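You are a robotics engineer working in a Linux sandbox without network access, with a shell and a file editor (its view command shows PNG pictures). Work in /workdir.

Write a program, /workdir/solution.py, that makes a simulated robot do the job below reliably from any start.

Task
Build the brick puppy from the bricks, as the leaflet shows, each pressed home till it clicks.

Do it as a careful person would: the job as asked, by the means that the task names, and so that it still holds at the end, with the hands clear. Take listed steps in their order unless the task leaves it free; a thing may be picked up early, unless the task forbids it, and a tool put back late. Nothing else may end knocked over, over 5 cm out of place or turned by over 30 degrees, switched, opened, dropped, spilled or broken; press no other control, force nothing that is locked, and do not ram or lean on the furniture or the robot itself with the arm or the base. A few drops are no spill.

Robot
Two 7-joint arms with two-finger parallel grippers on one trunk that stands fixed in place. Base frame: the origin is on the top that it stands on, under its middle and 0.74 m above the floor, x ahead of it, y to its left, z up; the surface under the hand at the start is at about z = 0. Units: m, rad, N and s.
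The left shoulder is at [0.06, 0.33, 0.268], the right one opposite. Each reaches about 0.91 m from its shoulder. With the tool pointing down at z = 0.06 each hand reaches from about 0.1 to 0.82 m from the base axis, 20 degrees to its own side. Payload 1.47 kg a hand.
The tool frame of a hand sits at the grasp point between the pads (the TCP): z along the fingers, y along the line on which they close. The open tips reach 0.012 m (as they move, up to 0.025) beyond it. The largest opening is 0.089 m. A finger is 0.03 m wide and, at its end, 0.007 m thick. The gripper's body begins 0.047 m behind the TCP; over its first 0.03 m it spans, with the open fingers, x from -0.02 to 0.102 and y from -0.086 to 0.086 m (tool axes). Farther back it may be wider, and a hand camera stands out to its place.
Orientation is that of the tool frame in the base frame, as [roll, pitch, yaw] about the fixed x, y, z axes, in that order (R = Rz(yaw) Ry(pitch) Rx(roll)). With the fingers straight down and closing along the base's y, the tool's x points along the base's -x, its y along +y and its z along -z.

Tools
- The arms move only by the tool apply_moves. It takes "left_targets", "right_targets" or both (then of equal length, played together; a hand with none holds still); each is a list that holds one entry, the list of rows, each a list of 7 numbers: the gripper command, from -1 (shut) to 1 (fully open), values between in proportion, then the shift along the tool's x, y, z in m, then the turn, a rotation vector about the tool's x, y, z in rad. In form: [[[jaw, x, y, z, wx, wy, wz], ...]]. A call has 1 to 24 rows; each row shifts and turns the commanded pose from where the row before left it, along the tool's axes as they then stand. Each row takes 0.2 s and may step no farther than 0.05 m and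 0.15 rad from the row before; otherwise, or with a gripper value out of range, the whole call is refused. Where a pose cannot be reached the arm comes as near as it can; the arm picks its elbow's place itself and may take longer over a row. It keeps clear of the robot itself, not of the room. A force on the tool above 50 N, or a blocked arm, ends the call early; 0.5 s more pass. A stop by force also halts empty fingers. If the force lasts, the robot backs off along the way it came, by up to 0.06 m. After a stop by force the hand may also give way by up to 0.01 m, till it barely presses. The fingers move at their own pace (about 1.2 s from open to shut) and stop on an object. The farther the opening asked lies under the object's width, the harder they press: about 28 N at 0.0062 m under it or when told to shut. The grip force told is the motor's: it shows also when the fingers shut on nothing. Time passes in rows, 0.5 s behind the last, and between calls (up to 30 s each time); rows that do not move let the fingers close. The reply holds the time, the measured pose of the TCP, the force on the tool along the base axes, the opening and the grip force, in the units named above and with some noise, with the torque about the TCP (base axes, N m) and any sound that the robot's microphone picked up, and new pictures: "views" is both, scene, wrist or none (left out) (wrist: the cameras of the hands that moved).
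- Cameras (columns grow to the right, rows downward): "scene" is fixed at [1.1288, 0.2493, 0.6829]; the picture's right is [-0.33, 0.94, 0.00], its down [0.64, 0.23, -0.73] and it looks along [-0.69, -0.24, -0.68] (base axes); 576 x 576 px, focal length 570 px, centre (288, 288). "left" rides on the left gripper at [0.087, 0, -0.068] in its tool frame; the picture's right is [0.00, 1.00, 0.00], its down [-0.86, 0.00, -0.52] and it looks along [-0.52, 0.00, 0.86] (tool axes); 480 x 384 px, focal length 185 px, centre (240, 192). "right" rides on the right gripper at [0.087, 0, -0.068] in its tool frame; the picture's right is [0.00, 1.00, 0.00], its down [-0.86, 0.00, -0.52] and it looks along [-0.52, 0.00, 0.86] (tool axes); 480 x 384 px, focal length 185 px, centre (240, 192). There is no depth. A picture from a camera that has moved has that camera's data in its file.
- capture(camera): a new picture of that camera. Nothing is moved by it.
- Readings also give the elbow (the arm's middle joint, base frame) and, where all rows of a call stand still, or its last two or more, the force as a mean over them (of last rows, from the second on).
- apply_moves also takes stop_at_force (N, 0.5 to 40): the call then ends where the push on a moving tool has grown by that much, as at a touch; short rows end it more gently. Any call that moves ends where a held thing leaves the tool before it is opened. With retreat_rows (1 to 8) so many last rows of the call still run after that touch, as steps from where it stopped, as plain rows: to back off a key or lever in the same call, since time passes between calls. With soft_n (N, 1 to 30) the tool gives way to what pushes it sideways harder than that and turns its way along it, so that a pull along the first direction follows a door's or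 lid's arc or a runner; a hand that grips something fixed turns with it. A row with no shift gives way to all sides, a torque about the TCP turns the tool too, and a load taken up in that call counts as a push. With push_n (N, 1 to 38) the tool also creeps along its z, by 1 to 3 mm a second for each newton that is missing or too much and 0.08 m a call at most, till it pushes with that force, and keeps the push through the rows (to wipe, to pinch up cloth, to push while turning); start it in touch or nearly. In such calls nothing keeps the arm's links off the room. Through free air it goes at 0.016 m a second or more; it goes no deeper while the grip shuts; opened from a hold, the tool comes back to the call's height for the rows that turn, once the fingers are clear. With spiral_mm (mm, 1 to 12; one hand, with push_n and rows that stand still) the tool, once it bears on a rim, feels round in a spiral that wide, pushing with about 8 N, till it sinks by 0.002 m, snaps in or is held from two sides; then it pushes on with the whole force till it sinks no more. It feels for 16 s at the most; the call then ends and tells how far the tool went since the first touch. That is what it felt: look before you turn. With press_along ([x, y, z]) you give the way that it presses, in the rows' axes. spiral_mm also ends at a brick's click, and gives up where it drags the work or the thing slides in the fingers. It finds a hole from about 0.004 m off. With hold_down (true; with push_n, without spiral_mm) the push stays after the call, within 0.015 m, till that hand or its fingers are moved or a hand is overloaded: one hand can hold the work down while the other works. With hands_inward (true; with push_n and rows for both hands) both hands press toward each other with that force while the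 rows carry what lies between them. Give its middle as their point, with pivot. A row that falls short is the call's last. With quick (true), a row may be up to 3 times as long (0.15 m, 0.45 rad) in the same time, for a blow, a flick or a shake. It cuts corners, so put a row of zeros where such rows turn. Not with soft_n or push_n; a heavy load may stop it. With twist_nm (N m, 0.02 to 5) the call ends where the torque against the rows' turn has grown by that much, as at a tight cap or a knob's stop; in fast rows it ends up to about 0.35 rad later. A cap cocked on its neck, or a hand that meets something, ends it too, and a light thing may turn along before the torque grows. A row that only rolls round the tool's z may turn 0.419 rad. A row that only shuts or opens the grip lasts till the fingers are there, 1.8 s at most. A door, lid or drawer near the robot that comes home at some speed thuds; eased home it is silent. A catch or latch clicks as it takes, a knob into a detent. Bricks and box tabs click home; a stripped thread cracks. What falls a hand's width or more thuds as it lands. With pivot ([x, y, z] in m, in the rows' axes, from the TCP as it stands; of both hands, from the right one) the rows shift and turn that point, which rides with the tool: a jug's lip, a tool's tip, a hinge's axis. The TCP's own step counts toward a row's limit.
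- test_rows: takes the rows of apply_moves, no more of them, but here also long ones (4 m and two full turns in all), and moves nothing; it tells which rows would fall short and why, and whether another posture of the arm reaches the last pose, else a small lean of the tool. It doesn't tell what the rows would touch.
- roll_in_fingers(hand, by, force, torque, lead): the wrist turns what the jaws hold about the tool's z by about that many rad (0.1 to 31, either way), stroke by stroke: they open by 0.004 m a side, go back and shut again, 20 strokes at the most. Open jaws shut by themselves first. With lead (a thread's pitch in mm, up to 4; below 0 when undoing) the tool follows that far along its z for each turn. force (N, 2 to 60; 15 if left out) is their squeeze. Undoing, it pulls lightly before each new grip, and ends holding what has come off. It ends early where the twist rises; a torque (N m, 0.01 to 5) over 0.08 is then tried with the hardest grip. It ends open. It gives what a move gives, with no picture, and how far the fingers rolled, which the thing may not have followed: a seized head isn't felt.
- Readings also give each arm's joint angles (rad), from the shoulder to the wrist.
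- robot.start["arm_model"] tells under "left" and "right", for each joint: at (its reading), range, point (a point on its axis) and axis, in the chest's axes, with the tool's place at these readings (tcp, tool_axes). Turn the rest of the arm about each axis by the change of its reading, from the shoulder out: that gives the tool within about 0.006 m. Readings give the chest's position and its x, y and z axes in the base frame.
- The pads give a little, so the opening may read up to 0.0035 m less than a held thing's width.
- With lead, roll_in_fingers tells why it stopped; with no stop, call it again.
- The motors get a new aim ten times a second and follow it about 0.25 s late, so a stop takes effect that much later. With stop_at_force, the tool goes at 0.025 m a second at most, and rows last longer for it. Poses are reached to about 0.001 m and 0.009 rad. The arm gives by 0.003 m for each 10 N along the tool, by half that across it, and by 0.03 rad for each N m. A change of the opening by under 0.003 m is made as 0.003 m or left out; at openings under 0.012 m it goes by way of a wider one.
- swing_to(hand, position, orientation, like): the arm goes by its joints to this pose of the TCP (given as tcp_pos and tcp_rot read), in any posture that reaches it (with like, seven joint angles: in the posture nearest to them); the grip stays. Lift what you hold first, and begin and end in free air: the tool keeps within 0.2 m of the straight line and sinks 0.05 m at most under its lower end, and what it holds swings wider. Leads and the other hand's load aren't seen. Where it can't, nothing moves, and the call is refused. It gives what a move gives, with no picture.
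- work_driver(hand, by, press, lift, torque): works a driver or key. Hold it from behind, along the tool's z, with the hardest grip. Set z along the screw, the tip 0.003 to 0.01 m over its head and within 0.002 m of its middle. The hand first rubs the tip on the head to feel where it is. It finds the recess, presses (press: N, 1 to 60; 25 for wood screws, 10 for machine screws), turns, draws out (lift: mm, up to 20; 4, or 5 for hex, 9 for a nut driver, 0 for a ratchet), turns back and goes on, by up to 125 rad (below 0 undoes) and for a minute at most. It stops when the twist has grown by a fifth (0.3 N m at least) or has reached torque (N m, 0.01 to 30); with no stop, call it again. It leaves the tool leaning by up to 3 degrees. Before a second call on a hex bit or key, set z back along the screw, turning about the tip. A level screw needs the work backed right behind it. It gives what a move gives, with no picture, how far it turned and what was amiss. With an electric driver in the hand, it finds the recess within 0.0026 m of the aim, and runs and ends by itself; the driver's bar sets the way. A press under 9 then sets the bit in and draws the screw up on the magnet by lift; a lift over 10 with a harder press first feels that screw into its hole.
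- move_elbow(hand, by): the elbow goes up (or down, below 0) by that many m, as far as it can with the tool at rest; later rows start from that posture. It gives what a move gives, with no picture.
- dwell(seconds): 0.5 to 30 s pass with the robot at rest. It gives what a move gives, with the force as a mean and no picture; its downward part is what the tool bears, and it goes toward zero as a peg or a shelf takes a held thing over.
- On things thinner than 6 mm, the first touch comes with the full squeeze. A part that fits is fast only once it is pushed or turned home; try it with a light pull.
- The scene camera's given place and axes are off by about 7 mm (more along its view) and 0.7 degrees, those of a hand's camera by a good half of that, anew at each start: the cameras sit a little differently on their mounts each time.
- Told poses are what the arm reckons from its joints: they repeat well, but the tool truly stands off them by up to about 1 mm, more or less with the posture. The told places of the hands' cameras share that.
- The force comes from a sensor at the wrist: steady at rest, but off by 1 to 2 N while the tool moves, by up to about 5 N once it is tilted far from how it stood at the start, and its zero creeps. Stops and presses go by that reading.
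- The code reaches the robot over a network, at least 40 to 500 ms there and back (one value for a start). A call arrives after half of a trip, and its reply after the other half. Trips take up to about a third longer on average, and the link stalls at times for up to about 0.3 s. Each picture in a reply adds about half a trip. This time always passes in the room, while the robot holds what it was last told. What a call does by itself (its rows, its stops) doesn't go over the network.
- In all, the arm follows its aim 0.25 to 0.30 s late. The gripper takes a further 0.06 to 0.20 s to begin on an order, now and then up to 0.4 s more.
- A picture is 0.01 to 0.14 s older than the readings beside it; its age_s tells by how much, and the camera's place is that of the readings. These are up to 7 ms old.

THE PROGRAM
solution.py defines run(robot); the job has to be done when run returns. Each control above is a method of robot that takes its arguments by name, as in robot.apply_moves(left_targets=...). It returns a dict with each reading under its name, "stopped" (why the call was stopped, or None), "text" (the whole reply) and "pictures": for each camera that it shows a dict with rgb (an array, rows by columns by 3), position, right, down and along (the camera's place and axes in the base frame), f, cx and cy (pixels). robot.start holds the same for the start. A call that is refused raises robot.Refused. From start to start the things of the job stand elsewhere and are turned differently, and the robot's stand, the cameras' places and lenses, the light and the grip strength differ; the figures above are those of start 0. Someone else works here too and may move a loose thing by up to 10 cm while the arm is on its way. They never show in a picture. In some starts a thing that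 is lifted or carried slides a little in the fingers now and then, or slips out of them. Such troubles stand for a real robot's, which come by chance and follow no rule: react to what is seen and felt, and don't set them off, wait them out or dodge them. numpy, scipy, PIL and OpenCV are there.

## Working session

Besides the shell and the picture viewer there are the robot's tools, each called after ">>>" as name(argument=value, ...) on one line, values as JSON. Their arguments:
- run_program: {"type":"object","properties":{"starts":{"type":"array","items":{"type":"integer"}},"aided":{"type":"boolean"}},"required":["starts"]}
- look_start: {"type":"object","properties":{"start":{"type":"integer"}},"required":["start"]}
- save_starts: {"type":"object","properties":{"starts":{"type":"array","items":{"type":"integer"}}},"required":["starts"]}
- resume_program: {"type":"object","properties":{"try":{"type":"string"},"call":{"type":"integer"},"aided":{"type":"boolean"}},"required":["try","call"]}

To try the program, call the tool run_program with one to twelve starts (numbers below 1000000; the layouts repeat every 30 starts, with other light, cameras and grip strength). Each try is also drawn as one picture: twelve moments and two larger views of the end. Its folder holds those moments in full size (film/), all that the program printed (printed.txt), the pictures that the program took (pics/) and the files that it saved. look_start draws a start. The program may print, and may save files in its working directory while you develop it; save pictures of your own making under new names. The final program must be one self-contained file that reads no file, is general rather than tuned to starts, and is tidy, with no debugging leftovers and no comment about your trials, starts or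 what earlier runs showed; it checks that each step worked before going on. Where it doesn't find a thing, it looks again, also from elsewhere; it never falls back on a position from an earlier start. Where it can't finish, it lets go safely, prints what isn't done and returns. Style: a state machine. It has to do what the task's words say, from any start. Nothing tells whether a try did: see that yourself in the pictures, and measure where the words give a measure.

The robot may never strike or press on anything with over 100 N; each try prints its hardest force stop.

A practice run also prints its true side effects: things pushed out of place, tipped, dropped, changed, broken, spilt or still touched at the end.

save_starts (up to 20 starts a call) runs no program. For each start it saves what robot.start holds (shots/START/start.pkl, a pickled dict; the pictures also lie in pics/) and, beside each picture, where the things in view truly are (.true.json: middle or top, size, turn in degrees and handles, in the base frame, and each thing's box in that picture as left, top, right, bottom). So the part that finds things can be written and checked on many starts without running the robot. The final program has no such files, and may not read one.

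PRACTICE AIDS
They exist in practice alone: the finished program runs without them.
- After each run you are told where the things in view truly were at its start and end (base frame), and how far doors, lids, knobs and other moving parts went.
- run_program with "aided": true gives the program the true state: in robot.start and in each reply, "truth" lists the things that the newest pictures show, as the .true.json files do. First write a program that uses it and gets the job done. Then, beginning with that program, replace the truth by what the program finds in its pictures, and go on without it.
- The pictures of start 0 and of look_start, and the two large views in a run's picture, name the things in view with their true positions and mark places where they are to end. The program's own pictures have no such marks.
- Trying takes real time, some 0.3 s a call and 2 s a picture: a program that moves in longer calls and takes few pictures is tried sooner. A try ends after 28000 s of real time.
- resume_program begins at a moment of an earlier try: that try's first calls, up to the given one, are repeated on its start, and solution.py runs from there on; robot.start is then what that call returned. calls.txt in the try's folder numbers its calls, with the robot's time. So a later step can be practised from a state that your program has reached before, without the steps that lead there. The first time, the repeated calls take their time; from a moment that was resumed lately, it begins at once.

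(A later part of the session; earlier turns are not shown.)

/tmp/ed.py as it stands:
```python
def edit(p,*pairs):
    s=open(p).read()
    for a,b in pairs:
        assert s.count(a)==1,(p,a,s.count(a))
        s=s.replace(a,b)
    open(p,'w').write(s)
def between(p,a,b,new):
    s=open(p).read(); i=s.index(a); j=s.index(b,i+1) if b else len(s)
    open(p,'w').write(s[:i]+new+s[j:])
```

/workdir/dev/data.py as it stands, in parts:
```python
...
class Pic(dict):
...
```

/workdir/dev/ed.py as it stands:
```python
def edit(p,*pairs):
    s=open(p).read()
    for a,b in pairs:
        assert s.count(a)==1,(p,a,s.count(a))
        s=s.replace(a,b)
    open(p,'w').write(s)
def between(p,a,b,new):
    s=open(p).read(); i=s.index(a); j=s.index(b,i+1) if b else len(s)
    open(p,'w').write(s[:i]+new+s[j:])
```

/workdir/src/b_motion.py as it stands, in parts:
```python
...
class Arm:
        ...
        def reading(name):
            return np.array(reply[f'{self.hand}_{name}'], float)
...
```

```bash
cd /workdir && cat src/c_room.py && cat dev/t_ins.py dev/cases.py dev/build.sh dev/inject.py dev/wrap.py
```

```text
# ----------------------------------------------------------------------------------------------
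# Pictures, and the room that they show
# ----------------------------------------------------------------------------------------------

TABLE_COLOUR = np.array([0.78, 1.0, 1.17], np.float32)
SHADOWS_DAMPED = np.eye(3) - 0.65 * np.outer(TABLE_COLOUR, TABLE_COLOUR) / (TABLE_COLOUR @ TABLE_COLOUR)
CAMERA_MOUNT = pose((0.0866, 0, -0.0677), rot(1, -0.5437) @ rot(2, QUARTER))
GRIPPER_ROW = 335
CELL = 0.005
GROUND = np.stack(np.meshgrid(np.arange(-0.9, 1.5, CELL), np.arange(-1.3, 1.3, CELL), [0.0],
                              indexing='ij'), axis=-1)[:, :, 0]


def entry(origins, directions, normals, offsets):
    """How far along each ray it enters a convex body (inf where it misses)."""
    rate = directions @ normals.T
    reach = (offsets - origins @ normals.T) / np.where(abs(rate) < 1e-9, 1e-9, rate)
    enters = np.where(rate <= -1e-9, reach, 0).max(-1)
    return np.where(enters < np.where(rate > -1e-9, reach, np.inf).min(-1), enters, np.inf)


def lookup(image, pixels, outside=0.0):
    """The image at pixel places that may lie between pixels."""
    if not pixels.size:
        return np.zeros(pixels.shape[:-1] + image.shape[2:])
    places = pixels.reshape(-1, pixels.shape[-2], 2).astype(np.float32)
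    values = cv2.remap(image.astype(np.float32, copy=False), places, None, cv2.INTER_LINEAR,
                       borderValue=(outside,) * 3)
    return values.reshape(pixels.shape[:-1] + image.shape[2:])


def faintest(light):
    """The least step in colour that counts as an edge, at this brightness."""
    return 0.015 + 0.06 * light


def sureness(response):
    return response ** 2 / (response ** 2 + 1)


def disc(radius):
    return cv2.getStructuringElement(cv2.MORPH_ELLIPSE, (2 * radius + 1,) * 2)


def grown(mask, radius):
    return cv2.dilate(mask.astype(np.uint8), disc(radius)) > 0


def patches(mask, least):
    """The connected parts of a mask that have so many pixels, the largest first."""
    count, labels, stats, _ = cv2.connectedComponentsWithStats(mask.astype(np.uint8))
    areas = stats[:, cv2.CC_STAT_AREA]
    return [labels == i for i in np.argsort(-areas) if i and areas[i] >= least]


def rectangle(points):
    """The smallest rectangle round points on the table: its pose (x along it) and half sizes."""
    middle, size, degrees = cv2.minAreaRect(points[:, :2].astype(np.float32))
    yaw = np.radians(degrees) + (QUARTER if size[1] > size[0] else 0)
    return flat(*middle, yaw), np.array([max(size), min(size)]) / 2


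def robot_balls(arms, margin):
    """Balls that cover all of the robot, with a margin."""
    balls = [arm.balls() for arm in arms]
    for start, end, radius in POLE_RODS + [rod for arm in arms for rod in column_rods(arm.chain.shoulder)]:
        count = int(norm(np.subtract(end, start)) / 0.03) + 2
        balls.append(np.linspace((*start, radius + 0.004), (*end, radius + 0.004), count))
    balls.append(np.linspace((-0.08, 0, 0.075, 0.032), (0.04, 0, 0.075, 0.032), 5))
    return np.vstack(balls) + (0, 0, 0, margin)


class View:
    """A picture, the camera that took it, and where in it the robot is in the way."""

    def __init__(self, picture, camera, trim, balls):
        self.camera, self.f = camera, picture['f']
        self.centre = np.array([picture['cx'], picture['cy']]) - 0.5
        axes = np.column_stack([picture['right'], picture['down'], picture['along']])
        self.told = pose(picture['position'], Rotation.from_matrix(axes).as_matrix())
        self.pose = self.told @ trim
        self.tool = self.told @ inverse(CAMERA_MOUNT)
        self.shape = picture['rgb'].shape[:2]
        self.clear = ~self._covered(balls)
        self.colour = self._balanced(picture['rgb'].astype(np.float32))
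        self.smooth = cv2.GaussianBlur(self.colour, (0, 0), 0.6)
        red, green, blue = np.moveaxis(self.smooth, -1, 0)
        self.blueness = (2 * blue - red - green) / (red + green + 0.2)
        self.table = (self.blueness > 0.1) & (self.blueness < 0.55) & (green > red) & (green > 0.2)
        self.green = green > 1.15 * np.maximum(red, blue) + 0.01
        self.foreign = np.maximum(np.interp(self.blueness, (0, 0.06, 0.2), (1, 0, -1)),
                                  np.interp(green, (0.12, 0.42), (1, -1))).astype(np.float32)

    @property
    def eye(self):
        return self.pose[:3, 3]

    def project(self, points):
        """The pixels at which points are seen; those behind the camera fall far outside."""
        local = (points - self.eye) @ self.pose[:3, :3]
        ahead = local[..., 2:] > 0.005
        return np.where(ahead, local[..., :2] / local[..., 2:].clip(0.005) * self.f + self.centre, -1e4)

    def rays(self, pixels=None):
        """The unit directions in which the pixels look; of the whole picture, if none are given."""
        if pixels is None:
            pixels = np.stack(np.meshgrid(*map(np.arange, self.shape[::-1])), axis=-1)
        local = np.concatenate([(pixels - self.centre) / self.f, np.ones(pixels.shape[:-1] + (1,))], -1)
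        return (local / norm(local)[..., None]) @ self.pose[:3, :3].T

    def on_level(self, pixels=None, height=0.0):
        """The points at this height that the pixels show."""
        rays = self.rays(pixels)
        return self.eye + rays * ((height - self.eye[2]) / rays[..., 2:].clip(max=-0.02))

    def _covered(self, balls):
        towards = balls[:, :3] - self.eye
        distance = norm(towards)
        outside = distance > balls[:, 3] + 0.01
        rims = np.sqrt(1 - (balls[outside, 3] / distance[outside]) ** 2)
        cosines = np.float32(self.rays()[::2, ::2]) @ np.float32(towards / distance[:, None])[outside].T
        covered = grown((cosines > rims).any(-1).repeat(2, 0).repeat(2, 1), 2)
        covered[GRIPPER_ROW:] = True
        return covered

    def _balanced(self, rgb):
        """The picture with its colour cast and brightness evened out by the table's colour."""
        red, green, blue = np.moveaxis(cv2.blur(rgb, (3, 3)), -1, 0) + 1
        bluish = self.clear & (blue > 1.15 * red) & (blue < 2 * red) & (blue > 0.95 * green) & (red > 30)
        if bluish.sum() < 500:
            return rgb / rgb.mean()
        tint = (blue / red)[bluish]
        return rgb / np.median(rgb[bluish][tint >= np.median(tint)], axis=0) * TABLE_COLOUR


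class Room:
    """The table, the walls beside it, the leaflet and whatever else stands on the table."""

    def __init__(self):
        self.table, self.leaflet, self.walls, self.clutter = None, None, [], []

    def on_table(self, points, inset=0.0):
        frame, half = self.table
        return np.all(abs(apply(inverse(frame), points)[..., :2]) < half - inset, axis=-1)

    def unhidden(self, view):
        """The pixels in which neither the robot nor the leaflet nor clutter hides the table."""
        bodies = [(frame, np.vstack([np.eye(3), -np.eye(3)]), np.tile(half, 2))
                  for frame, half in self.clutter]
        if self.leaflet is not None:
            back, up = LEAFLET_TOP / norm(LEAFLET_TOP)
            bodies.append((self.leaflet, np.array([X, -X, Y, Z, -Z, (0, -up, back)]),
                           np.array([LEAFLET_HALF_WIDTH] * 2 + [LEAFLET_DEPTH, LEAFLET_TOP[1], 0, 0])))
        rays, clear = view.rays(), view.clear
        for frame, normals, offsets in bodies:
            hit = entry(apply(inverse(frame), view.eye), rays @ frame[:3, :3], normals, offsets + 0.006)
            clear = clear & np.isinf(hit)
        return clear

    def _votes(self, views):
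        """For each cell of the ground, how many views show it, and how many show table there."""
        shown = tables = 0
        for view in views:
            pixels, clear = view.project(GROUND), self.unhidden(view)
            shown = shown + lookup(clear, pixels)
            tables = tables + lookup(clear & view.table, pixels)
        return shown, tables

    def _find_table(self, shown, tables, share):
        cells = (tables > 0.9) & (tables > share * shown)
        found = patches(cv2.morphologyEx(cells.astype(np.uint8), cv2.MORPH_OPEN, disc(3)), 4000)
        self.table = rectangle(GROUND[found[0]]) if found else None
        return bool(found)

    def _find_leaflet(self, shown, tables):
        """Looks for a long straight edge with table before it and none behind."""
        share = tables / (shown + 0.3)
        inside = self.on_table(GROUND, 0.01)
        before = np.where(inside & (shown > 0.5), share, 0.4)
        behind = np.where(inside, 1 - share, -1)
        best = 0.0
        for yaw in yaw_of(self.table[0]) + np.radians(np.r_[-25:26, 155:206]):
            corner = flat(0, 0, yaw)
            reach = np.arange(-LEAFLET_HALF_WIDTH - 0.02, LEAFLET_HALF_WIDTH + 0.021, CELL)
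            x, y = np.meshgrid(reach, reach, indexing='ij')
            along, back = np.moveaxis(apply(inverse(corner), np.stack([x, y, 0 * x], -1)), -1, 0)[:2]
            under = (abs(along) < LEAFLET_HALF_WIDTH) & (back > 0) & (back < 0.05)
            round_it = (abs(along) < LEAFLET_HALF_WIDTH + 0.02) & (back > -0.02) & (back < 0.02) & ~under
            score = sum(cv2.filter2D(image.astype(np.float32), -1, np.float32(kernel / kernel.sum()))
                        for image, kernel in ((behind, under), (before, round_it)))
            if score.max() > best:
                best, self.leaflet = score.max(), flat(*GROUND.reshape(-1, 3)[score.argmax(), :2], yaw)
        return best > 1.2

    def _find_clutter(self, views):
        """Puts a box round each deep blue thing on the table: none of the job's has that colour."""
        votes = sum(lookup(self.unhidden(view) & (view.blueness > 0.8), view.project(GROUND)) for view in views)
        blue = cv2.morphologyEx(np.uint8((votes > 0.5) & self.on_table(GROUND)), cv2.MORPH_OPEN, disc(1))
        for cells in patches(grown(blue, 5), 400):
            frame, half = rectangle(GROUND[cells])
            self.clutter.append((shifted(frame, 0.03 * Z), np.r_[half, 0.03]))

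    def read(self, views):
        """Reads the room from views all round. Tells if the table and the leaflet were found."""
        self.__init__()
        votes = self._votes(views)
        if not (self._find_table(*votes, 0.25) and self._find_leaflet(*votes)):
            return False
        shown, tables = self._votes(views)
        if not self._find_table(shown, tables, 0.5):
            return False
        frame, half = self.table
        along, across = frame[:2, 0], frame[:2, 1] * np.sign(frame[:2, 1] @ self.leaflet[:2, 1])
        self.walls = [(normal, normal @ frame[:2, 3] + reach) for normal, reach in
                      ((across, half[1]), (along, half[0] + 0.12), (-along, half[0] + 0.12))]
        self._find_clutter(views)
        return True
"""t_ins.py names... | why:k:of  -- runs World.inspect on recorded cases."""
import sys; sys.path.insert(0,'/workdir/dev')
from frames import *; from draw import *
import time; cv2.setNumThreads(1)
S=load_src(); C=sum([pickle.load(open(f,'rb')) for f in sorted(glob.glob('/workdir/dev/cases*.pkl'))],[])
def setup(c):
    for f in c['frames']: f.pic=Pic(f.pic)
    V=[view_of(S,f,c['trims'][f.cam]) for f in c['frames']]; W=S.World(arms_of(S,c['frames'][0])); vars(W.room).update(c['room'])
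    W.trims=c['trims']; W.plate=c['plate']; W.plate_doubt=.2; W.built=list(S.LEAFLET_STEPS[:c['n']]); return V,W,S.LEAFLET_STEPS[c['n']].part
def loose(c,W,part):
    out=[]
    for t in c['truth']:
        if getattr(S,NAMES.get(t['name'],'X')) is part and not any(S.norm(S.apply(f,p.full_height/2*S.Z)-t['centre'])<.005 for p,f in W.placed_structure()): out.append(t)
    return sorted(out,key=lambda t:S.norm(np.subtract(t['centre'],c['near'])[:2]))
def run(c,draw=False):
    V,W,part=setup(c); tries=[]; old=S.Inspection.search; box={}
    def search(self,*a):
        f=old(self,*a); box.setdefault('ev',[e.copy() for e in self.evidences])
        if f: tries.append(f)
        return f
    S.Inspection.search=search; t=time.time(); W.inspect(V,part,c['near']); t=time.time()-t; S.Inspection.search=old
    T=loose(c,W,part); T0=T[0] if T else None; mid=lambda f:S.apply(f,part.full_height/2*S.Z)
    odd=[t for t in T if (t['tilt']>4 or t['foot_top_z'][0]>.002) and S.norm(np.subtract(t['centre'],c['near'])[:2])<.2]
    if W.stray:
        e=min([S.norm(mid(W.stray.pose)-t['centre'])*1e3+abs(np.degrees(S.tilt_of(W.stray.pose))-t['tilt'])*.3 for t in odd],default=99)
        res='ok' if e<6 else 'WRONG' if T else 'NOTRUTH'
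    else: res='MISS' if odd else 'ok-' if T0 and any(p.part is part and S.norm(mid(p.pose)-T0['centre'])<.006 for p in W.pieces) else 'far' if not T0 or S.norm(np.subtract(T0['centre'],c['near'])[:2])>.15 else 'MISS-'
    T0=odd[0] if odd else T0
    print(c['name'],c['why'],part.name[:9],res,'%.0fs'%t,T0 and 'true %s t%d d%.0f'%(T0['centre'],T0['tilt'],1e3*S.norm(np.subtract(T0['centre'],c['near'])[:2])),
          *['| %s t%.0f o%.2f m%.0f'%(mid(f.pose).round(3),np.degrees(S.tilt_of(f.pose)),f.outer,f.merit) for f in tries],flush=True)
    tiles=[]
    if draw:
        p=np.array(T0['centre']) if T0 and S.norm(np.subtract(T0['centre'],c['near'])[:2])<.2 else mid(tries[0].pose) if tries else c['near']*[1,1,0]+W.structure_height()*S.Z
        for k,v in enumerate(V):
            x,y=np.clip(v.project(p).astype(int),45,(435,339)); b=(x-45,y-45,x+45,y+45)
            im=overlay(v,[(S.Edges(v,f.pose,[(part,np.eye(4))],v.clear).pixels(f.pose),col) for f,col in zip(tries,((255,255,0),(0,255,255),(255,0,255)))],b,2)
            tiles+=[label(im,c['name'])]
        for k,v in enumerate(V):
            x,y=np.clip(v.project(p).astype(int),45,(435,339)); e=box['ev'][k][y-45:y+45,x-45:x+45]
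            tiles+=[cv2.resize(cv2.cvtColor(np.uint8(127*e+128),cv2.COLOR_GRAY2BGR),(180,180))]
        tiles+=[tiles[0]*0]*(8-len(tiles))
    return tiles
if __name__=='__main__':
    if ':' in sys.argv[1]:
        why,k,of=sys.argv[1].split(':')
        for c in [c for c in C if c['why'] in why.split(',')][int(k)::int(of)]: run(c)
    else: sheet(sum([run(c,True) for n in sys.argv[1:] for c in C if c['name']==n],[]),8)
"""Collects the inspections of recorded runs as offline cases."""
import sys; sys.path.insert(0,'/workdir/dev')
from t_odd import *
out=[]
for d in sorted(sum([glob.glob('/workdir/runs/'+a+'*') for a in sys.argv[2:]],[])):
    run=os.path.basename(d); F,W=world_of(run,10**6); call=0; plate=None; why=''; first=0; prev=''
    for l in open(d+'/notes.txt'):
        m=re.match(r'  #(\d+)',l)
        if m: call=int(m.group(1))
        if l.startswith('SAW find_plate (a'):
            v=[float(x) for x in re.findall(r'-?\d+\.\d*(?:e-?\d+)?',l)]; plate=S.flat(v[0],v[1],v[3])
        if l.startswith('DROP'): why='drop'
        if l.startswith('STATE'):
            s=l.split()[1]; n=int(l.split()[2])
            if s=='INSPECT': first=call
            if s=='SET_DOWN': why='down'
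            if s=='SEARCH': why='search'
            if s=='GRASP': why='grasp'
        if l.startswith('INSPECTED'):
            fs=[f for f in F if first<f.call<=call]; near=np.array([float(x) for x in re.search(r'\[(.*?)\]',l).group(1).split()])
            truth={}
            for f in fs:
                for t in f.truth or []: truth[t['name'],tuple(t['centre'])]=t
            tp=[t for t in truth.values() if t['name']=='green base plate']
            if tp: plate=min(S.BASE.alike(S.flat(*tp[0]['centre'][:2],np.radians(tp[0]['yaw']))),key=lambda f:S.norm(S.turn_between(f,plate)))
            for f in fs: f.pic=dict(f.pic); f.truth=None; f.reading={k:v for k,v in f.reading.items() if k not in('truth','pictures','text')}; f.start={k:v for k,v in f.start.items() if k not in('truth','pictures','text')}
            out.append(dict(name='%s#%d'%(run[-2:],call),why=why,n=n,near=near,frames=fs,truth=list(truth.values()),plate=plate,trims=W.trims,room=vars(W.room)))
    print(run,len(out),list(W.trims),flush=True)
pickle.dump(out,open(sys.argv[1],'wb'))
#!/bin/bash
# build.sh final | dev | truth
cd /workdir
case $1 in
 final) cat src/*.py > solution.py;;
 dev) cat src/*.py dev/trace.py dev/wrap.py > solution.py;;
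 drops) cat src/*.py dev/trace.py dev/inject.py dev/wrap.py > solution.py;;
 truth) cat src/*.py dev/truthworld.py dev/trace.py dev/wrap.py > solution.py;;
esac
python -m py_compile solution.py && wc -l solution.py

# ---- development: let go of each part once, somewhere awkward, to practise the recovery ----
_DROPPED = set()


def _carry(self, _old=Job.carry):
    n, w, arm = len(self.world.built), self.world, self.arm
    if n not in _DROPPED and self.holding:
        _DROPPED.add(n)
        rng = np.random.default_rng([n, int(abs(self.robot.start['left_tcp_pos'][0]) * 1e5), _SEED])
        kind = rng.choice(['edge', 'plate', 'puppy', 'piece', 'table'], p=[.3, .25, .2, .1, .15])
        if kind == 'piece' and not w.pieces:
            kind = 'table'
        side = rng.choice([-1, 1])
        p = apply(w.plate, {'edge': (rng.uniform(-.1, .1), side * rng.uniform(.038, .058), 0),
                            'plate': (rng.uniform(-.09, .09), rng.uniform(-.04, .04), 0),
                            'puppy': (rng.uniform(-.06, .04), rng.uniform(-.02, .02), 0)}.get(kind, (0, 0, 0)))
        if kind == 'piece':
            p = min(w.pieces, key=lambda q: apart(q.pose, w.plate)).pose[:3, 3] + np.r_[rng.uniform(-.02, .02, 2), 0]
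        if kind == 'table':
            p = self.planner._free_spots(self.plan.piece)[0]
        p = np.r_[p[:2], w.structure_height() + rng.uniform(.065, .1)]
        goals = [pose(p, tool_rotation(h, rng.uniform(-.15, .15))) for h in rng.uniform(0, 6.3, 8)]
        reach = cheapest(self.planner._reaches(self.planner.open_space(arm, self.load), goals, 0.0))
        if reach and self.planner.travel(arm, reach.joints, self.load) and self.holding:
            note('DROP', n, kind, p)
            arm.set_jaws(0.05)
            arm.set_jaws(0)
    return _old(self)


Job.carry, _SEED = _carry, 1


# ---- development wrapper (not part of the final program) ----
import pickle as _pickle, time as _time, traceback as _traceback
np.set_printoptions(precision=4, suppress=True, linewidth=160)
_LOG = []


def note(*a):
    text = ' '.join(map(str, a))
    _LOG.append(('note', text, None))
    with open('notes.txt', 'a') as f:
        f.write(text + '\n')


def _strip(reply):
    if not isinstance(reply, dict):
        return reply
    r = dict(reply)
    r['pictures'] = {k: {a: b for a, b in p.items() if a != 'rgb'} for k, p in (reply.get('pictures') or {}).items()}
    return r


class _Recorder:
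    def __init__(self, robot):
        self._robot, self.start, self.Refused = robot, robot.start, robot.Refused
        self.last = robot.start
        self.count = 0
        _LOG.append(('start', {}, _strip(robot.start)))

    def __getattr__(self, name):
        method = getattr(self._robot, name)

        def call(**kw):
            self.count += 1
            try:
                reply = method(**kw)
            except self.Refused as e:
                _LOG.append((name, kw, str(e)))
                note('  #%d REFUSED' % self.count, name, e)
                raise
            _LOG.append((name, kw, _strip(reply)))
            self.last = reply
            hand = kw.get('hand') or kw.get('camera') or ('left' if 'left_targets' in kw else 'right')
            extra = [l[:200] for l in reply['text'].split('\n') if not l.startswith(('time', 'left', 'right', 'chest'))]
            opts = {k: v for k, v in kw.items() if k in ('stop_at_force', 'push_n')}
            if hand + '_tcp_pos' in reply:
                note('  #%d' % self.count, name[:5], hand, reply.get('time'), opts or '', reply[hand + '_tcp_pos'], 'F', reply[hand + '_ft_force'],
                     'w', reply[hand + '_grip_width'], extra or '')
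            else:
                note('  #%d' % self.count, name, hand, extra)
            return reply
        return call


_run = run


def run(robot):
    t0 = _time.time()
    try:
        _run(_Recorder(robot))
    finally:
        _pickle.dump(_LOG, open('log.pkl', 'wb'))
        print('real %.0f s, cpu %.0f s' % (_time.time() - t0, _time.process_time()))
```

```bash
cd /workdir && export OMP_NUM_THREADS=1 && python - <<'E'
import sys; sys.path.insert(0,'dev')
from ed import *
edit('dev/t_ins.py',("    for f in c['frames']: f.pic=Pic(f.pic)\n","    for f in c['frames']: f.pic=Pic(f.pic); f.start['text']=f.reading['text']=''\n"))
E
cat dev/frames.py dev/data.py dev/draw.py; timeout 500 python dev/t_ins.py 75#137 82#1036 76#789 78#703 77#536 82#1758 74#1034
```

```text
"""All wrist pictures of a recorded run, with the job's state and the truth."""
from data import *
from types import SimpleNamespace as NS
def frames_of(run):
    log=load_log(run); start=log[0][2]; last=start; state=('START',0); out=[]; call=0
    for name,kw,r in log:
        if name=='note':
            if kw.startswith('STATE'): state=(kw.split()[1],int(kw.split()[2]))
            continue
        if name!='start': call+=1
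        if not isinstance(r,dict): continue
        if 'left_tcp_pos' in r: last=r
        for cam,p in r['pictures'].items():
            if cam=='scene': continue
            out.append(NS(run=run,cam=cam,pic=p,truth=r.get('truth'),reading=last,state=state[0],n=state[1],call=call,start=start,file=p['file']))
    return out
class FakeRobot:
    def __init__(s,start): s.start=start
def arms_of(S,fr):
    arms=[S.Arm(FakeRobot(fr.start),h) for h in ('left','right')]
    for a in arms: a._read(fr.reading)
    return arms
def view_of(S,fr,trim=np.eye(4)):
    v=S.View(fr.pic,fr.cam,trim,S.robot_balls(arms_of(S,fr),.009 if np.allclose(trim,np.eye(4)) else .002)); v.rgb=fr.pic['rgb']; v.fr=fr
    return v
def things(S,fr):
    out=[]
    for t in fr.truth or []:
        if t['name'] in NAMES:
            part=getattr(S,NAMES[t['name']]); c=t['centre']
            out.append((part,S.flat(c[0],c[1],np.radians(t['yaw']),c[2]-part.full_height/2),t))
    return out
"""Loading of saved starts and recorded runs."""
import pickle, glob, json, os, re, sys
import numpy as np, cv2
np.set_printoptions(precision=4, suppress=True, linewidth=170)
NAMES = {'green base plate':'BASE','white two-by-two brick':'WHITE','orange two-by-two brick':'ORANGE','brown two-by-three brick':'BROWN3','brown two-by-two brick':'BROWN2',
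 'white two-by-two sloped brick':'TAIL','red two-by-two building plate':'COLLAR','brown two-by-four brick':'BROWN4','black two-by-four brick':'BLACK4','beige two-by-two sloped brick':'SNOUT','brown two-by-two building tile':'TILE'}
def shot(i): return pickle.load(open(f'/workdir/shots/{i}/start.pkl','rb'))
def layout(i):
    "true things of a layout"
    th={}
    for n in (i%30,i%30+30):
        for c in ['scene','left','right']:
            f=f'/workdir/shots/{n}/pics/000_{c}.true.json'
            if os.path.exists(f):
                for t in json.load(open(f))['things']:
                    if all(np.linalg.norm(np.subtract(t['centre'],k[1]))>0.01 for k in th): th[(t['name'],tuple(t['centre']))]=t
    return list(th.values())
class Pic(dict):
    def __missing__(s,k):
        if k!='rgb': raise KeyError(k)
        return cv2.imread(s['file'])[...,::-1].copy()
def load_log(run):
    "list of (name, kwargs, reply) with the pictures put back"
    d=run if os.path.isdir(run) else glob.glob(f'/workdir/runs/{run}*')[0]
    log=pickle.load(open(d+'/log.pkl','rb'))
    files={c:sorted(glob.glob(f'{d}/pics/*_{c}.png'),key=lambda f:int(os.path.basename(f).split('_')[0])) for c in ('scene','left','right')}
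    for name,kw,r in log:
        if isinstance(r,dict):
            for c,p in list(r['pictures'].items()):
                r['pictures'][c]=Pic(p,file=files[c].pop(0))
    return log
def load_src(*parts):
    import types
    m=types.ModuleType('sol'); sys.modules['sol']=m
    for f in sorted(glob.glob('/workdir/src/*.py')):
        if not parts or os.path.basename(f)[0] in parts: exec(compile(open(f).read(),f,'exec'),m.__dict__)
    return m
import cv2, numpy as np
def overlay(view, sets, box=None, k=4, gamma=0.75):
    "sets: list of (pixels, bgr)"
    x0,y0,x1,y1=box or (0,0,480,384)
    im=(255*(view.rgb[y0:y1,x0:x1,::-1]/255.)**gamma).astype('u1'); im=cv2.resize(im,None,fx=k,fy=k,interpolation=cv2.INTER_CUBIC)
    for px,col in sets:
        for u,v in px:
            c=(int(round(((u-x0+.5)*k-.5)*16)),int(round(((v-y0+.5)*k-.5)*16)))
            if abs(c[0])<1e6 and abs(c[1])<1e6: cv2.circle(im,c,16,col,-1,cv2.LINE_AA,4)
    return im
def label(im,text,y=12,col=(0,255,255)):
    cv2.putText(im,text,(2,y),cv2.FONT_HERSHEY_SIMPLEX,0.42,(0,0,0),3,cv2.LINE_AA); cv2.putText(im,text,(2,y),cv2.FONT_HERSHEY_SIMPLEX,0.42,col,1,cv2.LINE_AA); return im
def sheet(tiles,cols,out='/workdir/v/m.png'):
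    h=max(t.shape[0] for t in tiles); w=max(t.shape[1] for t in tiles)
    W=np.zeros((h*((len(tiles)+cols-1)//cols),w*cols,3),'u1')
    for i,t in enumerate(tiles): W[i//cols*h:i//cols*h+t.shape[0],i%cols*w:i%cols*w+t.shape[1]]=t
    cv2.imwrite(out,W)
75#137 drop white 2x2 WRONG 25s true [0.505, -0.334, 0.012] t0 d127 | [ 0.506 -0.333  0.012] t1 o0.72 m884 | [ 0.272 -0.365  0.008] t142 o0.41 m295
82#1036 down black 2x4 WRONG 22s true [0.241, -0.008, 0.012] t0 d0 | [ 0.241 -0.008  0.006] t179 o0.74 m878
76#789 drop brown 2x2 MISS 12s true [0.493, -0.24, 0.016] t90 d88 | [ 0.493 -0.24   0.015] t87 o0.00 m148
78#703 drop white slo MISS 3s true [0.431, 0.006, 0.015] t126 d141
77#536 drop brown 2x2 MISS 4s true [0.282, -0.44, 0.08] t0 d4
82#1758 drop beige slo MISS 2s true [0.347, -0.164, 0.125] t0 d1
74#1034 drop red 2x2 p MISS 4s true [0.399, -0.256, 0.074] t1 d4
```

View /workdir/v/m.png

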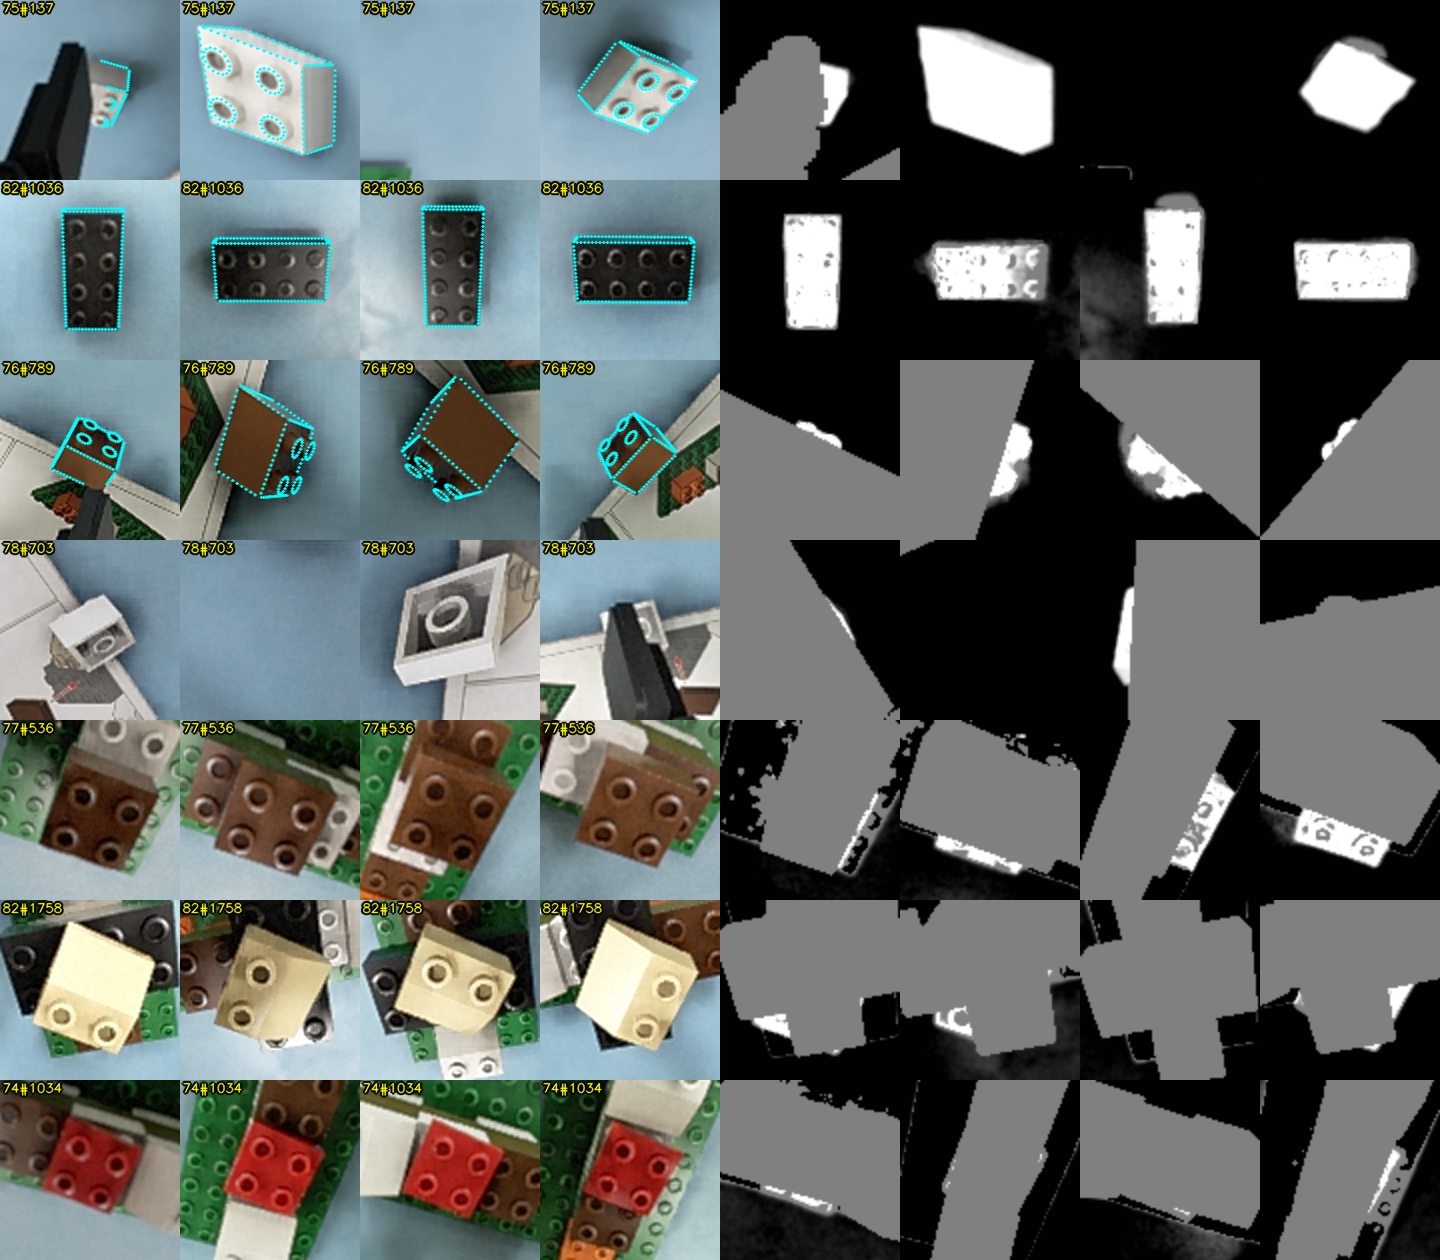

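```bash
cd /workdir && cat dev/tl.py dev/trace.py && python dev/tl.py 017_start80 1130 1620 | cut -c1-220 | head -70
```

```text
"""tl.py run from to : compact timeline."""
import sys,re,glob
run,a,b=sys.argv[1],int(sys.argv[2]),int(sys.argv[3]); call=0; out=''
AB={'CHOOSE':'','APPROACH':'A','GRASP':'G','SET_DOWN':'D','RECOVER':'R','INSPECT':'I','SEARCH':'s','CARRY':'C','ALIGN':'L','PRESS':'P','PRESS_TOP':'T','CHECK':'K','CALIBRATE':'cal'}
for l in open(glob.glob('/workdir/runs/'+run+'*')[0]+'/notes.txt'):
    m=re.match(r'  #(\d+)',l)
    if m: call=int(m.group(1))
    if not a<=call<=b: continue
    if l.startswith('STATE'):
        s=l.split()[1]; out+=AB.get(s,s)+(l.split()[-1] if 'RELAY' in l else '')
    elif 'REFUSED' in l: out+='!'
    elif 'thud' in l or 'pop' in l: out+='*thud*' if 'thud' in l else '*pop*'
    elif l.startswith('DROP'): out+='\n#%d '%call+l.strip()+' '
    elif l.startswith('SETBACK'): out+='('+' '.join(l.split()[-3:])+')'
    elif l.startswith('INSPECTED'):
        l=re.sub(r"array|two-by-|[\[\]\(\)',]| brick",'',l.strip()); l=re.sub(r'\s+',' ',l).replace('0.','.')
        out+='\n  #%d %s '%(call,l[10:].replace('stray None','-'))
print(out)

# ---- development: state trace ----
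_SEATS = []


def _enter(self, state):
    n = len(self.world.built)
    note('STATE', state.name, n, LEAFLET_STEPS[n].part.name if n < 14 else '', 'cpu %.0f' % _time.process_time(),
         ('RELAY lean %.2f' % self.plan.lean) if state is State.GRASP and self.plan.stopover else '')
    if state is State.CHECK and self.holding and _BIAS:
        goal = self.measure()
        if goal is not None:
            note('BIAS', n, self.arm.hand, ((inverse(self.arm.tool) @ goal)[:3, 3] * 1000).round(2), (turn_between(self.arm.tool, goal) * 1000).round(0))
    if state is State.PRESS:
        _SEATS.append(n)
        note('GOAL', n, self.seatings, self.goal[:3, 3], 'yaw %.4f' % yaw_of(self.goal))
    try:
        return getattr(self, state.name.lower())()
    except (self.robot.Refused, ArithmeticError, ValueError, cv2.error) as error:
        print(_traceback.format_exc()[-700:])
        if state is State.FINISH:
            return self.report()
        return self.setback(f'{state.name} failed ({error})', State.RECOVER if self.world.room.walls else state)


def _setback(self, trouble, then=State.RECOVER, _old=Job.setback):
    note('SETBACK', trouble)
    print('#%d [%d] %s' % (self.robot.count, len(self.world.built), trouble))
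    return _old(self, trouble, then)


def _report(self, _old=Job.report):
    print('presses', ''.join(str(min(9, _SEATS.count(n))) for n in range(14)))
    return _old(self)


def _wrapped(name, show):
    old = getattr(World, name)

    def method(self, *a):
        result = old(self, *a)
        note('SAW', name, show(self, result, *a))
        return result
    setattr(World, name, method)


_wrapped('held', lambda w, r, view, part, grip: None if r is None else ((inverse(view.tool) @ r - grip)[:3, 3] * 1000).round(2))
_wrapped('gripped', lambda w, r, *a: None if r is None else (r[:3, 3] * 1000).round(1))
_wrapped('find_plate', lambda w, r, *a: None if r is None else (r[:3, 3], round(yaw_of(r), 4)))
_wrapped('confirm', lambda w, r, *a: r)
_wrapped('calibrate', lambda w, r, hand, views: (r, len(views), r and (w.trims[hand][:3, 3] * 1000).round(1)))
_wrapped('scan', lambda w, r, view: [(p.part.name, *p.pose[:2, 3].round(3).tolist(), round(float(tilt_of(p.pose)), 1)) for p in w.pieces if p.fresh])
_BIAS = True
Job.enter, Job.setback, Job.report = _enter, _setback, _report


def _inspect(self, views, part, near, _old=World.inspect):
    _old(self, views, part, near)
    s, robot = self.stray, self.arms[0].robot
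    odd = [(t['name'], t['centre'], t['yaw'], t['tilt']) for t in (getattr(robot, 'last', {}).get('truth') or [])
           if 'leaflet' not in t['name'] and t.get('tilt', 0) > 3]
    note('INSPECTED', len(views), part.name, near.round(3), 'stray', s and (apply(s.pose, s.part.full_height / 2 * Z).round(3), round(np.degrees(yaw_of(s.pose))), round(np.degrees(tilt_of(s.pose)))), 'true', odd)


World.inspect = _inspect
DRI
  #1148 4 red 2x2 plate .33 .047 .024 stray .33 -.002 .006 -90 177 true red two building plate .33 -.002 .005 9.0 180 AG-0.60D!!(be set down)RDRI
  #1172 4 red 2x2 plate .333 .02 .035 stray .33 .02 .005 -90 179 true  AG-0.60DRI
  #1197 4 red 2x2 plate .26 .04 .024 stray .227 .007 .005 45 176 true red two building plate .227 .008 .005 -45.0 180 AG-0.60DRI
  #1224 4 red 2x2 plate .331 .047 .024 stray .333 . .006 95 174 true red two building plate .334 -.001 .005 -174.0 180 AG-0.60DRI
  #1250 4 red 2x2 plate .26 .039 .024 stray .215 .003 .005 23 177 true red two building plate .215 .004 .005 -67.0 180 AG-0.60DRI
  #1274 4 red 2x2 plate .33 .047 .024 stray .333 .002 .005 5 176 true red two building plate .333 .001 .005 -175.0 180 AG-0.60DRI
  #1299 4 red 2x2 plate .259 .039 .024 stray .226 -. .005 53 176 true red two building plate .226 .001 .005 52.0 180 AG-0.60DRI
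  #1323 4 red 2x2 plate .33 .048 .024 stray .331 .003 .005 -174 175 true red two building plate .331 .003 .005 -85.0 180 AG-0.60DRI
  #1348 4 red 2x2 plate .259 .039 .024 stray .228 .003 .005 47 177 true red two building plate .229 .004 .005 137.0 180 AG-0.60DRI
  #1374 4 red 2x2 plate .33 .047 .024 stray .329 -.011 .005 9 175 true red two building plate .329 -.011 .005 9.0 180 AG-0.60DRI
  #1398 4 red 2x2 plate .327 .08 .024 stray .272 .08 .006 8 176 true red two building plate .272 .079 .005 -172.0 180 AG-0.60DRI
  #1421 4 red 2x2 plate .379 .039 .024 stray .342 .002 .007 -44 177 true red two building plate .343 .001 .005 136.0 180 AG-0.60DRI
  #1447 4 red 2x2 plate .26 .039 .024 stray .236 .02 .015 8 89 true red two building plate .237 .019 .016 -47.0 90 AG1.00DRI
  #1472 4 red 2x2 plate .339 .012 .029 - true  AGCLPLPLPLPKAG0.25DRI
  #1589 4 brown 2x4 .3 .021 .036 - true  AGC
#1599 DROP 10 plate [ 0.3687 -0.1429  0.1533] (to its place)RI
  #1615 4 brown 2x4 .369 -.143 .153 stray .369 -.263 .024 10 82 true  AG1.12
```

```bash
cd /workdir && python dev/tl.py 017_start79 1200 1500 | cut -c1-220 | head -40; cat dev/pics.py
```

```text
LPKAAGC
#1236 DROP 11 plate [0.419  0.2474 0.1693] (to its place)RI
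  #1248 4 black 2x4 .419 .248 .169 - true  AAAAAAAAAAAAAAAAAAAAAAAAAAAAAAAAAAAAAAAAAAAAAAAAAAAAG(between the fingers)RI
  #1488 4 black 2x4 .462 .362 .033 stray .464 .363 .011 -130 174 true black four .464 .363 .012 -13.0 180 AG-0.60D!!(be set down)RD
"""pics.py run from to [step] : the wrist pictures between two calls, with the truth of tilted things."""
import sys; sys.path.insert(0,'/workdir/dev')
from frames import *; from draw import *
tiles=[]
for spec in sys.argv[1:]:
    run,a,b=spec.split(':')
    for f in frames_of(run):
        if int(a)<=f.call<=int(b):
            tiles.append(label(f.pic['rgb'][...,::-1].copy(),'%s #%d %s %s'%(run[-7:],f.call,f.state,f.cam)))
            for t in f.truth or []:
                if t.get('tilt',0)>5 and 'leaflet' not in t['name']: print(run[-7:],f.call,t['name'],t['centre'],t['yaw'],t['tilt'])
sheet(tiles[:12],3 if len(tiles)>4 else 2)
```

```bash
cd /workdir && awk '/#1249 /,/#1275 /' runs/017_start79/notes.txt | cut -c1-200 | head -60; python dev/tl.py 017_start79 1480 1990 | cut -c1-200 | head -40
```

```text
  #1249 apply left 3221.7  [0.3835, 0.2295, 0.1586] F [-0.1, -1.2, 0.6] w 0.0815 
  #1250 swing left 3223.2  [0.3827, 0.2302, 0.248] F [-0.5, -1.0, 0.6] w 0.0815 
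  #1251 swing left 3224.9  [0.4566, 0.2886, 0.1019] F [-0.5, -1.0, 0.3] w 0.0815 
  #1252 apply left 3225.9  [0.4565, 0.2886, 0.1019] F [-0.6, -1.1, 0.7] w 0.0815 
SAW find_plate (array([0.4302, 0.2335, 0.0002]), np.float64(2.5592))
SAW scan []
STATE CHOOSE 11 black 2x4 brick cpu 818 
STATE APPROACH 11 black 2x4 brick cpu 821 
  #1253 swing left 3237.6  [0.456, 0.2887, 0.1917] F [-0.4, -1.0, 0.4] w 0.0815 
  #1254 swing left 3239.0  [0.4563, 0.2886, 0.1021] F [-0.1, -1.4, 0.7] w 0.0815 
  #1255 apply left 3240.0  [0.4563, 0.2884, 0.1021] F [-0.3, -1.2, 0.6] w 0.0815 
SAW find_plate (array([0.4304, 0.2335, 0.0001]), np.float64(2.5602))
SAW scan [('black 2x4 brick', 0.388, 0.178, 0.0), ('black 2x4 brick', 0.373, 0.196, 0.0)]
STATE CHOOSE 11 black 2x4 brick cpu 826 
STATE APPROACH 11 black 2x4 brick cpu 831 
  #1256 swing left 3251.7  [0.4566, 0.2883, 0.1919] F [-0.3, -1.0, 0.6] w 0.0815 
  #1257 swing left 3253.4  [0.4552, 0.2947, 0.1339] F [0.0, -0.6, 0.4] w 0.0815 
  #1258 swing left 3255.6  [0.4557, 0.2884, 0.1] F [-0.2, -0.9, 0.7] w 0.0815 
  #1259 apply left 3256.7  [0.4557, 0.2884, 0.1001] F [-0.1, -0.9, 0.6] w 0.0815 
SAW find_plate (array([ 0.4303,  0.2338, -0.0003]), np.float64(2.5594))
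SAW scan [('black 2x4 brick', 0.385, 0.199, 0.0)]
STATE CHOOSE 11 black 2x4 brick cpu 836 
STATE APPROACH 11 black 2x4 brick cpu 839 
  #1260 apply left 3266.1  [0.4557, 0.2884, 0.1] F [0.0, -1.1, 0.7] w 0.0775 
  #1261 swing left 3268.1  [0.4551, 0.2876, 0.3603] F [0.1, -1.4, 0.8] w 0.0775 
  #1262 swing left 3270.0  [0.4707, 0.239, 0.2333] F [-0.4, -1.0, 0.7] w 0.0775 
  #1263 swing left 3271.8  [0.4356, 0.1515, 0.1009] F [-0.3, -1.2, 0.5] w 0.0775 
  #1264 apply left 3272.9  [0.4355, 0.1512, 0.1011] F [-0.6, -1.0, 0.5] w 0.0775 
SAW find_plate (array([ 0.4297,  0.2335, -0.    ]), np.float64(2.5595))
SAW scan []
STATE CHOOSE 11 black 2x4 brick cpu 846 
STATE APPROACH 11 black 2x4 brick cpu 851 
  #1265 swing left 3289.8  [0.436, 0.1513, 0.2614] F [-0.8, -1.3, 0.3] w 0.0775 
  #1266 swing left 3291.6  [0.4358, 0.1513, 0.1007] F [-0.3, -1.2, 0.8] w 0.0775 
  #1267 apply left 3292.6  [0.4359, 0.1511, 0.1009] F [-0.5, -1.4, 0.7] w 0.0775 
SAW find_plate (array([ 0.43  ,  0.2331, -0.0001]), np.float64(2.56))
SAW scan []
STATE CHOOSE 11 black 2x4 brick cpu 858 
STATE APPROACH 11 black 2x4 brick cpu 863 
  #1268 apply right 3306.1  [-0.0756, -0.182, 0.1105] F [1.4, -0.6, 0.9] w 0.078 
  #1269 swing left 3308.2  [0.4564, 0.2536, 0.2822] F [-0.2, -1.3, 0.6] w 0.0775 
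  #1270 swing left 3309.8  [0.3601, 0.3299, 0.4477] F [-0.4, -1.2, 0.5] w 0.0775 
  #1271 swing right 3311.5  [-0.0749, -0.1817, 0.1503] F [1.4, 0.0, 1.2] w 0.078 
  #1272 swing right 3313.4  [0.0915, -0.0851, 0.2874] F [0.9, -0.9, 1.0] w 0.078 
  #1273 swing right 3315.5  [0.304, -0.2032, 0.4079] F [1.0, -0.4, 0.8] w 0.078 
  #1274 swing right 3317.8  [0.4156, -0.0058, 0.2938] F [1.3, -0.3, 0.7] w 0.078 
  #1275 swing right 3320.0  [0.4358, 0.1515, 0.1008] F [1.4, -0.7, 1.0] w 0.078 

  #1488 4 black 2x4 .462 .362 .033 stray .464 .363 .011 -130 174 true black four .464 .363 .012 -13.0 180 AG-0.60D!!(be set down)RDRI
  #1512 4 black 2x4 .453 .412 .041 stray .45 .409 .01 44 179 true  AG-0.60DRI
  #1534 4 black 2x4 .57 .262 .032 stray .569 .335 .011 91 179 true black four .569 .334 .012 -89.0 180 AG1.12DRI
  #1556 4 black 2x4 .505 .41 .046 stray .438 .41 .015 0 1 true black four .438 .41 .012 18.0 180 AG0.00DRI
  #1575 4 black 2x4 .57 .291 .036 stray .57 .289 .01 -45 180 true  AG-0.60D!!(be set down)RDRI
  #1599 4 black 2x4 .573 .286 .04 stray .571 .289 .011 -45 175 true black four .571 .288 .012 -45.0 180 AG-0.60D!!(be set down)RDRI
  #1623 4 black 2x4 .574 .287 .041 stray .571 .289 .01 -44 179 true  AG-0.60DRI
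  #1644 4 black 2x4 .499 .43 .033 stray .442 .373 .011 45 179 true black four .443 .373 .012 -135.0 180 AG-0.60DRI
  #1667 4 black 2x4 .569 .263 .031 stray .569 .332 .015 90 1 true black four .57 .331 .012 -9.0 180 AG0.00DRI
  #1687 4 black 2x4 .481 .41 .036 stray .479 .409 .011 180 179 true black four .48 .409 .012 .0 180 AG-0.60D!!(be set down)RDRI
  #1711 4 black 2x4 .455 .41 .039 stray .451 .409 .01 180 176 true  AG-0.60DRI
  #1740 4 black 2x4 .551 .309 .031 stray .608 .257 .009 -43 175 true black four .607 .256 .012 -44.0 180 AG-0.60DRI
  #1763 4 black 2x4 .499 .428 .034 stray .443 .371 .011 47 176 true black four .443 .371 .012 -134.0 180 AG-0.60DRI
  #1792 4 black 2x4 .551 .31 .031 stray .603 .262 .01 -41 176 true black four .602 .262 .012 138.0 180 AG-0.60DRI
  #1814 4 black 2x4 .5 .429 .034 stray .447 .381 .01 41 179 true black four .447 .382 .012 41.0 180 AG-0.60DRI
  #1843 4 black 2x4 .551 .309 .03 stray .6 .262 .01 -44 175 true black four .6 .261 .012 -44.0 180 AG-0.60DRI
  #1866 4 black 2x4 .495 .427 .023 stray .477 .405 .014 140 88 true black four .478 .405 .016 14.0 90 AG-0.25DRI
  #1889 4 black 2x4 .361 .425 .022 - true  AGCLPKAGC
#1956 DROP 12 edge [0.4104 0.189  0.1978] *thud*(to its place)RI
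  #1968 4 beige slope .41 .189 .198 stray .396 .087 .007 -28 139 true beige two sloped .396 .087 .006 -28.0 140 AG-0.60DRI
```

```bash
cd /workdir && awk '/#1764 /,/#1784 /' runs/017_start79/notes.txt | cut -c1-200 | grep -v SAW | head -40; awk '/#1200 /,/#1216 /' runs/017_start80/notes.txt | cut -c1-200 | grep -v SAW | head -40
```

```text
  #1764 swing left 5091.1  [0.444, 0.3748, 0.1098] F [-0.6, -1.5, 0.6] w 0.0459 
STATE GRASP 11 black 2x4 brick cpu 1634 RELAY lean -0.60
  #1765 apply left 5093.4 {'stop_at_force': 6} [0.4414, 0.3759, 0.0761] F [-0.7, -1.7, 0.7] w 0.0459 
  #1766 apply left 5095.6 {'stop_at_force': 6} [0.4448, 0.375, 0.0429] F [-1.1, -1.6, 0.8] w 0.0459 
  #1767 apply left 5096.7  [0.4439, 0.3756, 0.0397] F [-0.6, -1.4, 1.1] w 0.0459 
  #1768 apply left 5098.5  [0.444, 0.3756, 0.0398] F [-0.6, -1.4, 1.3] w 0.0324 
  #1769 apply left 5100.0  [0.4433, 0.3751, 0.0897] F [-0.9, -1.8, 0.4] w 0.0324 
STATE SET_DOWN 11 black 2x4 brick cpu 1634 
  #1770 swing left 5104.0  [0.4595, 0.3302, 0.198] F [-0.8, -1.5, 0.7] w 0.0324 
  #1771 swing left 5105.5  [0.443, 0.2875, 0.2789] F [-0.8, -1.3, 0.6] w 0.0321 
  #1772 swing left 5107.9  [0.502, 0.2912, 0.1139] F [-1.0, -1.4, 1.0] w 0.0321 
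  #1773 swing left 5110.1  [0.5437, 0.2429, 0.1672] F [-1.0, -1.8, 0.5] w 0.0321 
  #1774 swing left 5111.6  [0.5509, 0.3093, 0.0769] F [-0.7, -2.0, 1.1] w 0.0321 
  #1775 apply left 5113.9 {'stop_at_force': 4} [0.5511, 0.309, 0.0442] F [-0.8, -1.8, 0.9] w 0.0321 
  #1776 apply left 5118.0 {'stop_at_force': 3} [0.5506, 0.3095, 0.0315] F [-0.7, -2.0, 1.7] w 0.0321 ["stopped in row 17 (left hand): the force on the tool changed by as much as was asked; the command
  #1777 apply left 5119.6  [0.5506, 0.3095, 0.0314] F [-0.7, -1.8, 0.9] w 0.0459 
STATE RECOVER 11 black 2x4 brick cpu 1637 
  #1778 apply left 5122.1  [0.5499, 0.3094, 0.1843] F [-0.9, -1.8, 1.0] w 0.0459 
STATE INSPECT 11 black 2x4 brick cpu 1637 
  #1779 swing left 5124.0  [0.4581, 0.3455, 0.0842] F [-0.6, -1.9, 1.0] w 0.0459 
  #1780 swing left 5125.7  [0.4681, 0.3582, 0.1379] F [-0.9, -2.1, 1.1] w 0.0459 
  #1781 swing left 5127.5  [0.5504, 0.3095, 0.2746] F [-0.7, -1.9, 1.0] w 0.0459 
  #1782 swing left 5129.2  [0.5005, 0.2695, 0.3021] F [-0.6, -1.8, 1.1] w 0.0459 
  #1783 swing left 5130.9  [0.4987, 0.3103, 0.2498] F [-0.7, -1.0, 0.6] w 0.0459 
  #1784 swing left 5132.7  [0.5483, 0.3498, 0.1588] F [-1.1, -1.4, 0.5] w 0.0459 
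  #1200 apply right 3160.3 {'stop_at_force': 6} [0.2295, 0.008, 0.0365] F [-2.0, 0.3, -0.7] w 0.0456 
  #1201 apply right 3161.4  [0.2307, 0.0095, 0.0344] F [-2.0, 0.2, -0.4] w 0.0456 
  #1202 apply right 3162.5  [0.2298, 0.0082, 0.033] F [-1.9, 0.1, -0.2] w 0.0456 
  #1203 apply right 3163.7  [0.2299, 0.0086, 0.0344] F [-1.7, -0.1, -0.4] w 0.0456 
  #1204 apply right 3164.8  [0.2305, 0.0093, 0.0332] F [-1.7, 0.1, -0.1] w 0.0456 
  #1205 apply right 3166.8  [0.2305, 0.0093, 0.0332] F [-1.9, 0.0, -0.1] w 0.0315 
  #1206 apply right 3168.3  [0.23, 0.0084, 0.0838] F [-1.7, 0.3, -0.7] w 0.0315 
STATE SET_DOWN 9 red 2x2 plate cpu 764 
  #1207 swing right 3171.1  [0.2813, 0.0313, 0.0918] F [-1.7, 0.5, -0.3] w 0.0315 
  #1208 swing right 3173.8  [0.3296, 0.0468, 0.1103] F [-2.0, 0.6, -0.6] w 0.0315 
  #1209 swing right 3175.0  [0.3294, 0.0467, 0.07] F [-2.0, 0.4, -0.6] w 0.0315 
  #1210 apply right 3177.4 {'stop_at_force': 4} [0.3305, 0.0472, 0.0376] F [-1.9, 0.3, -0.2] w 0.0315 
  #1211 apply right 3181.7 {'stop_at_force': 3} [0.3306, 0.0471, 0.0245] F [-2.1, 0.2, 0.2] w 0.0315 ["stopped in row 17 (right hand): the force on the tool changed by as much as was asked; the comman
  #1212 apply right 3183.6  [0.3307, 0.0471, 0.0244] F [-2.0, 0.5, -0.2] w 0.0459 
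STATE RECOVER 9 red 2x2 plate cpu 764 
  #1213 apply right 3186.1  [0.3303, 0.0473, 0.1774] F [-1.8, 0.1, -0.4] w 0.0459 
STATE INSPECT 9 red 2x2 plate cpu 764 
  #1214 swing right 3188.2  [0.4495, -0.0834, 0.302] F [-2.2, 0.3, -0.6] w 0.0459 
  #1215 swing right 3190.1  [0.4714, -0.247, 0.4278] F [-1.7, 0.0, 0.0] w 0.0459 
  #1216 swing left 3193.4  [0.4591, 0.2622, 0.2509] F [-1.1, -0.9, -0.1] w 0.0456 
```

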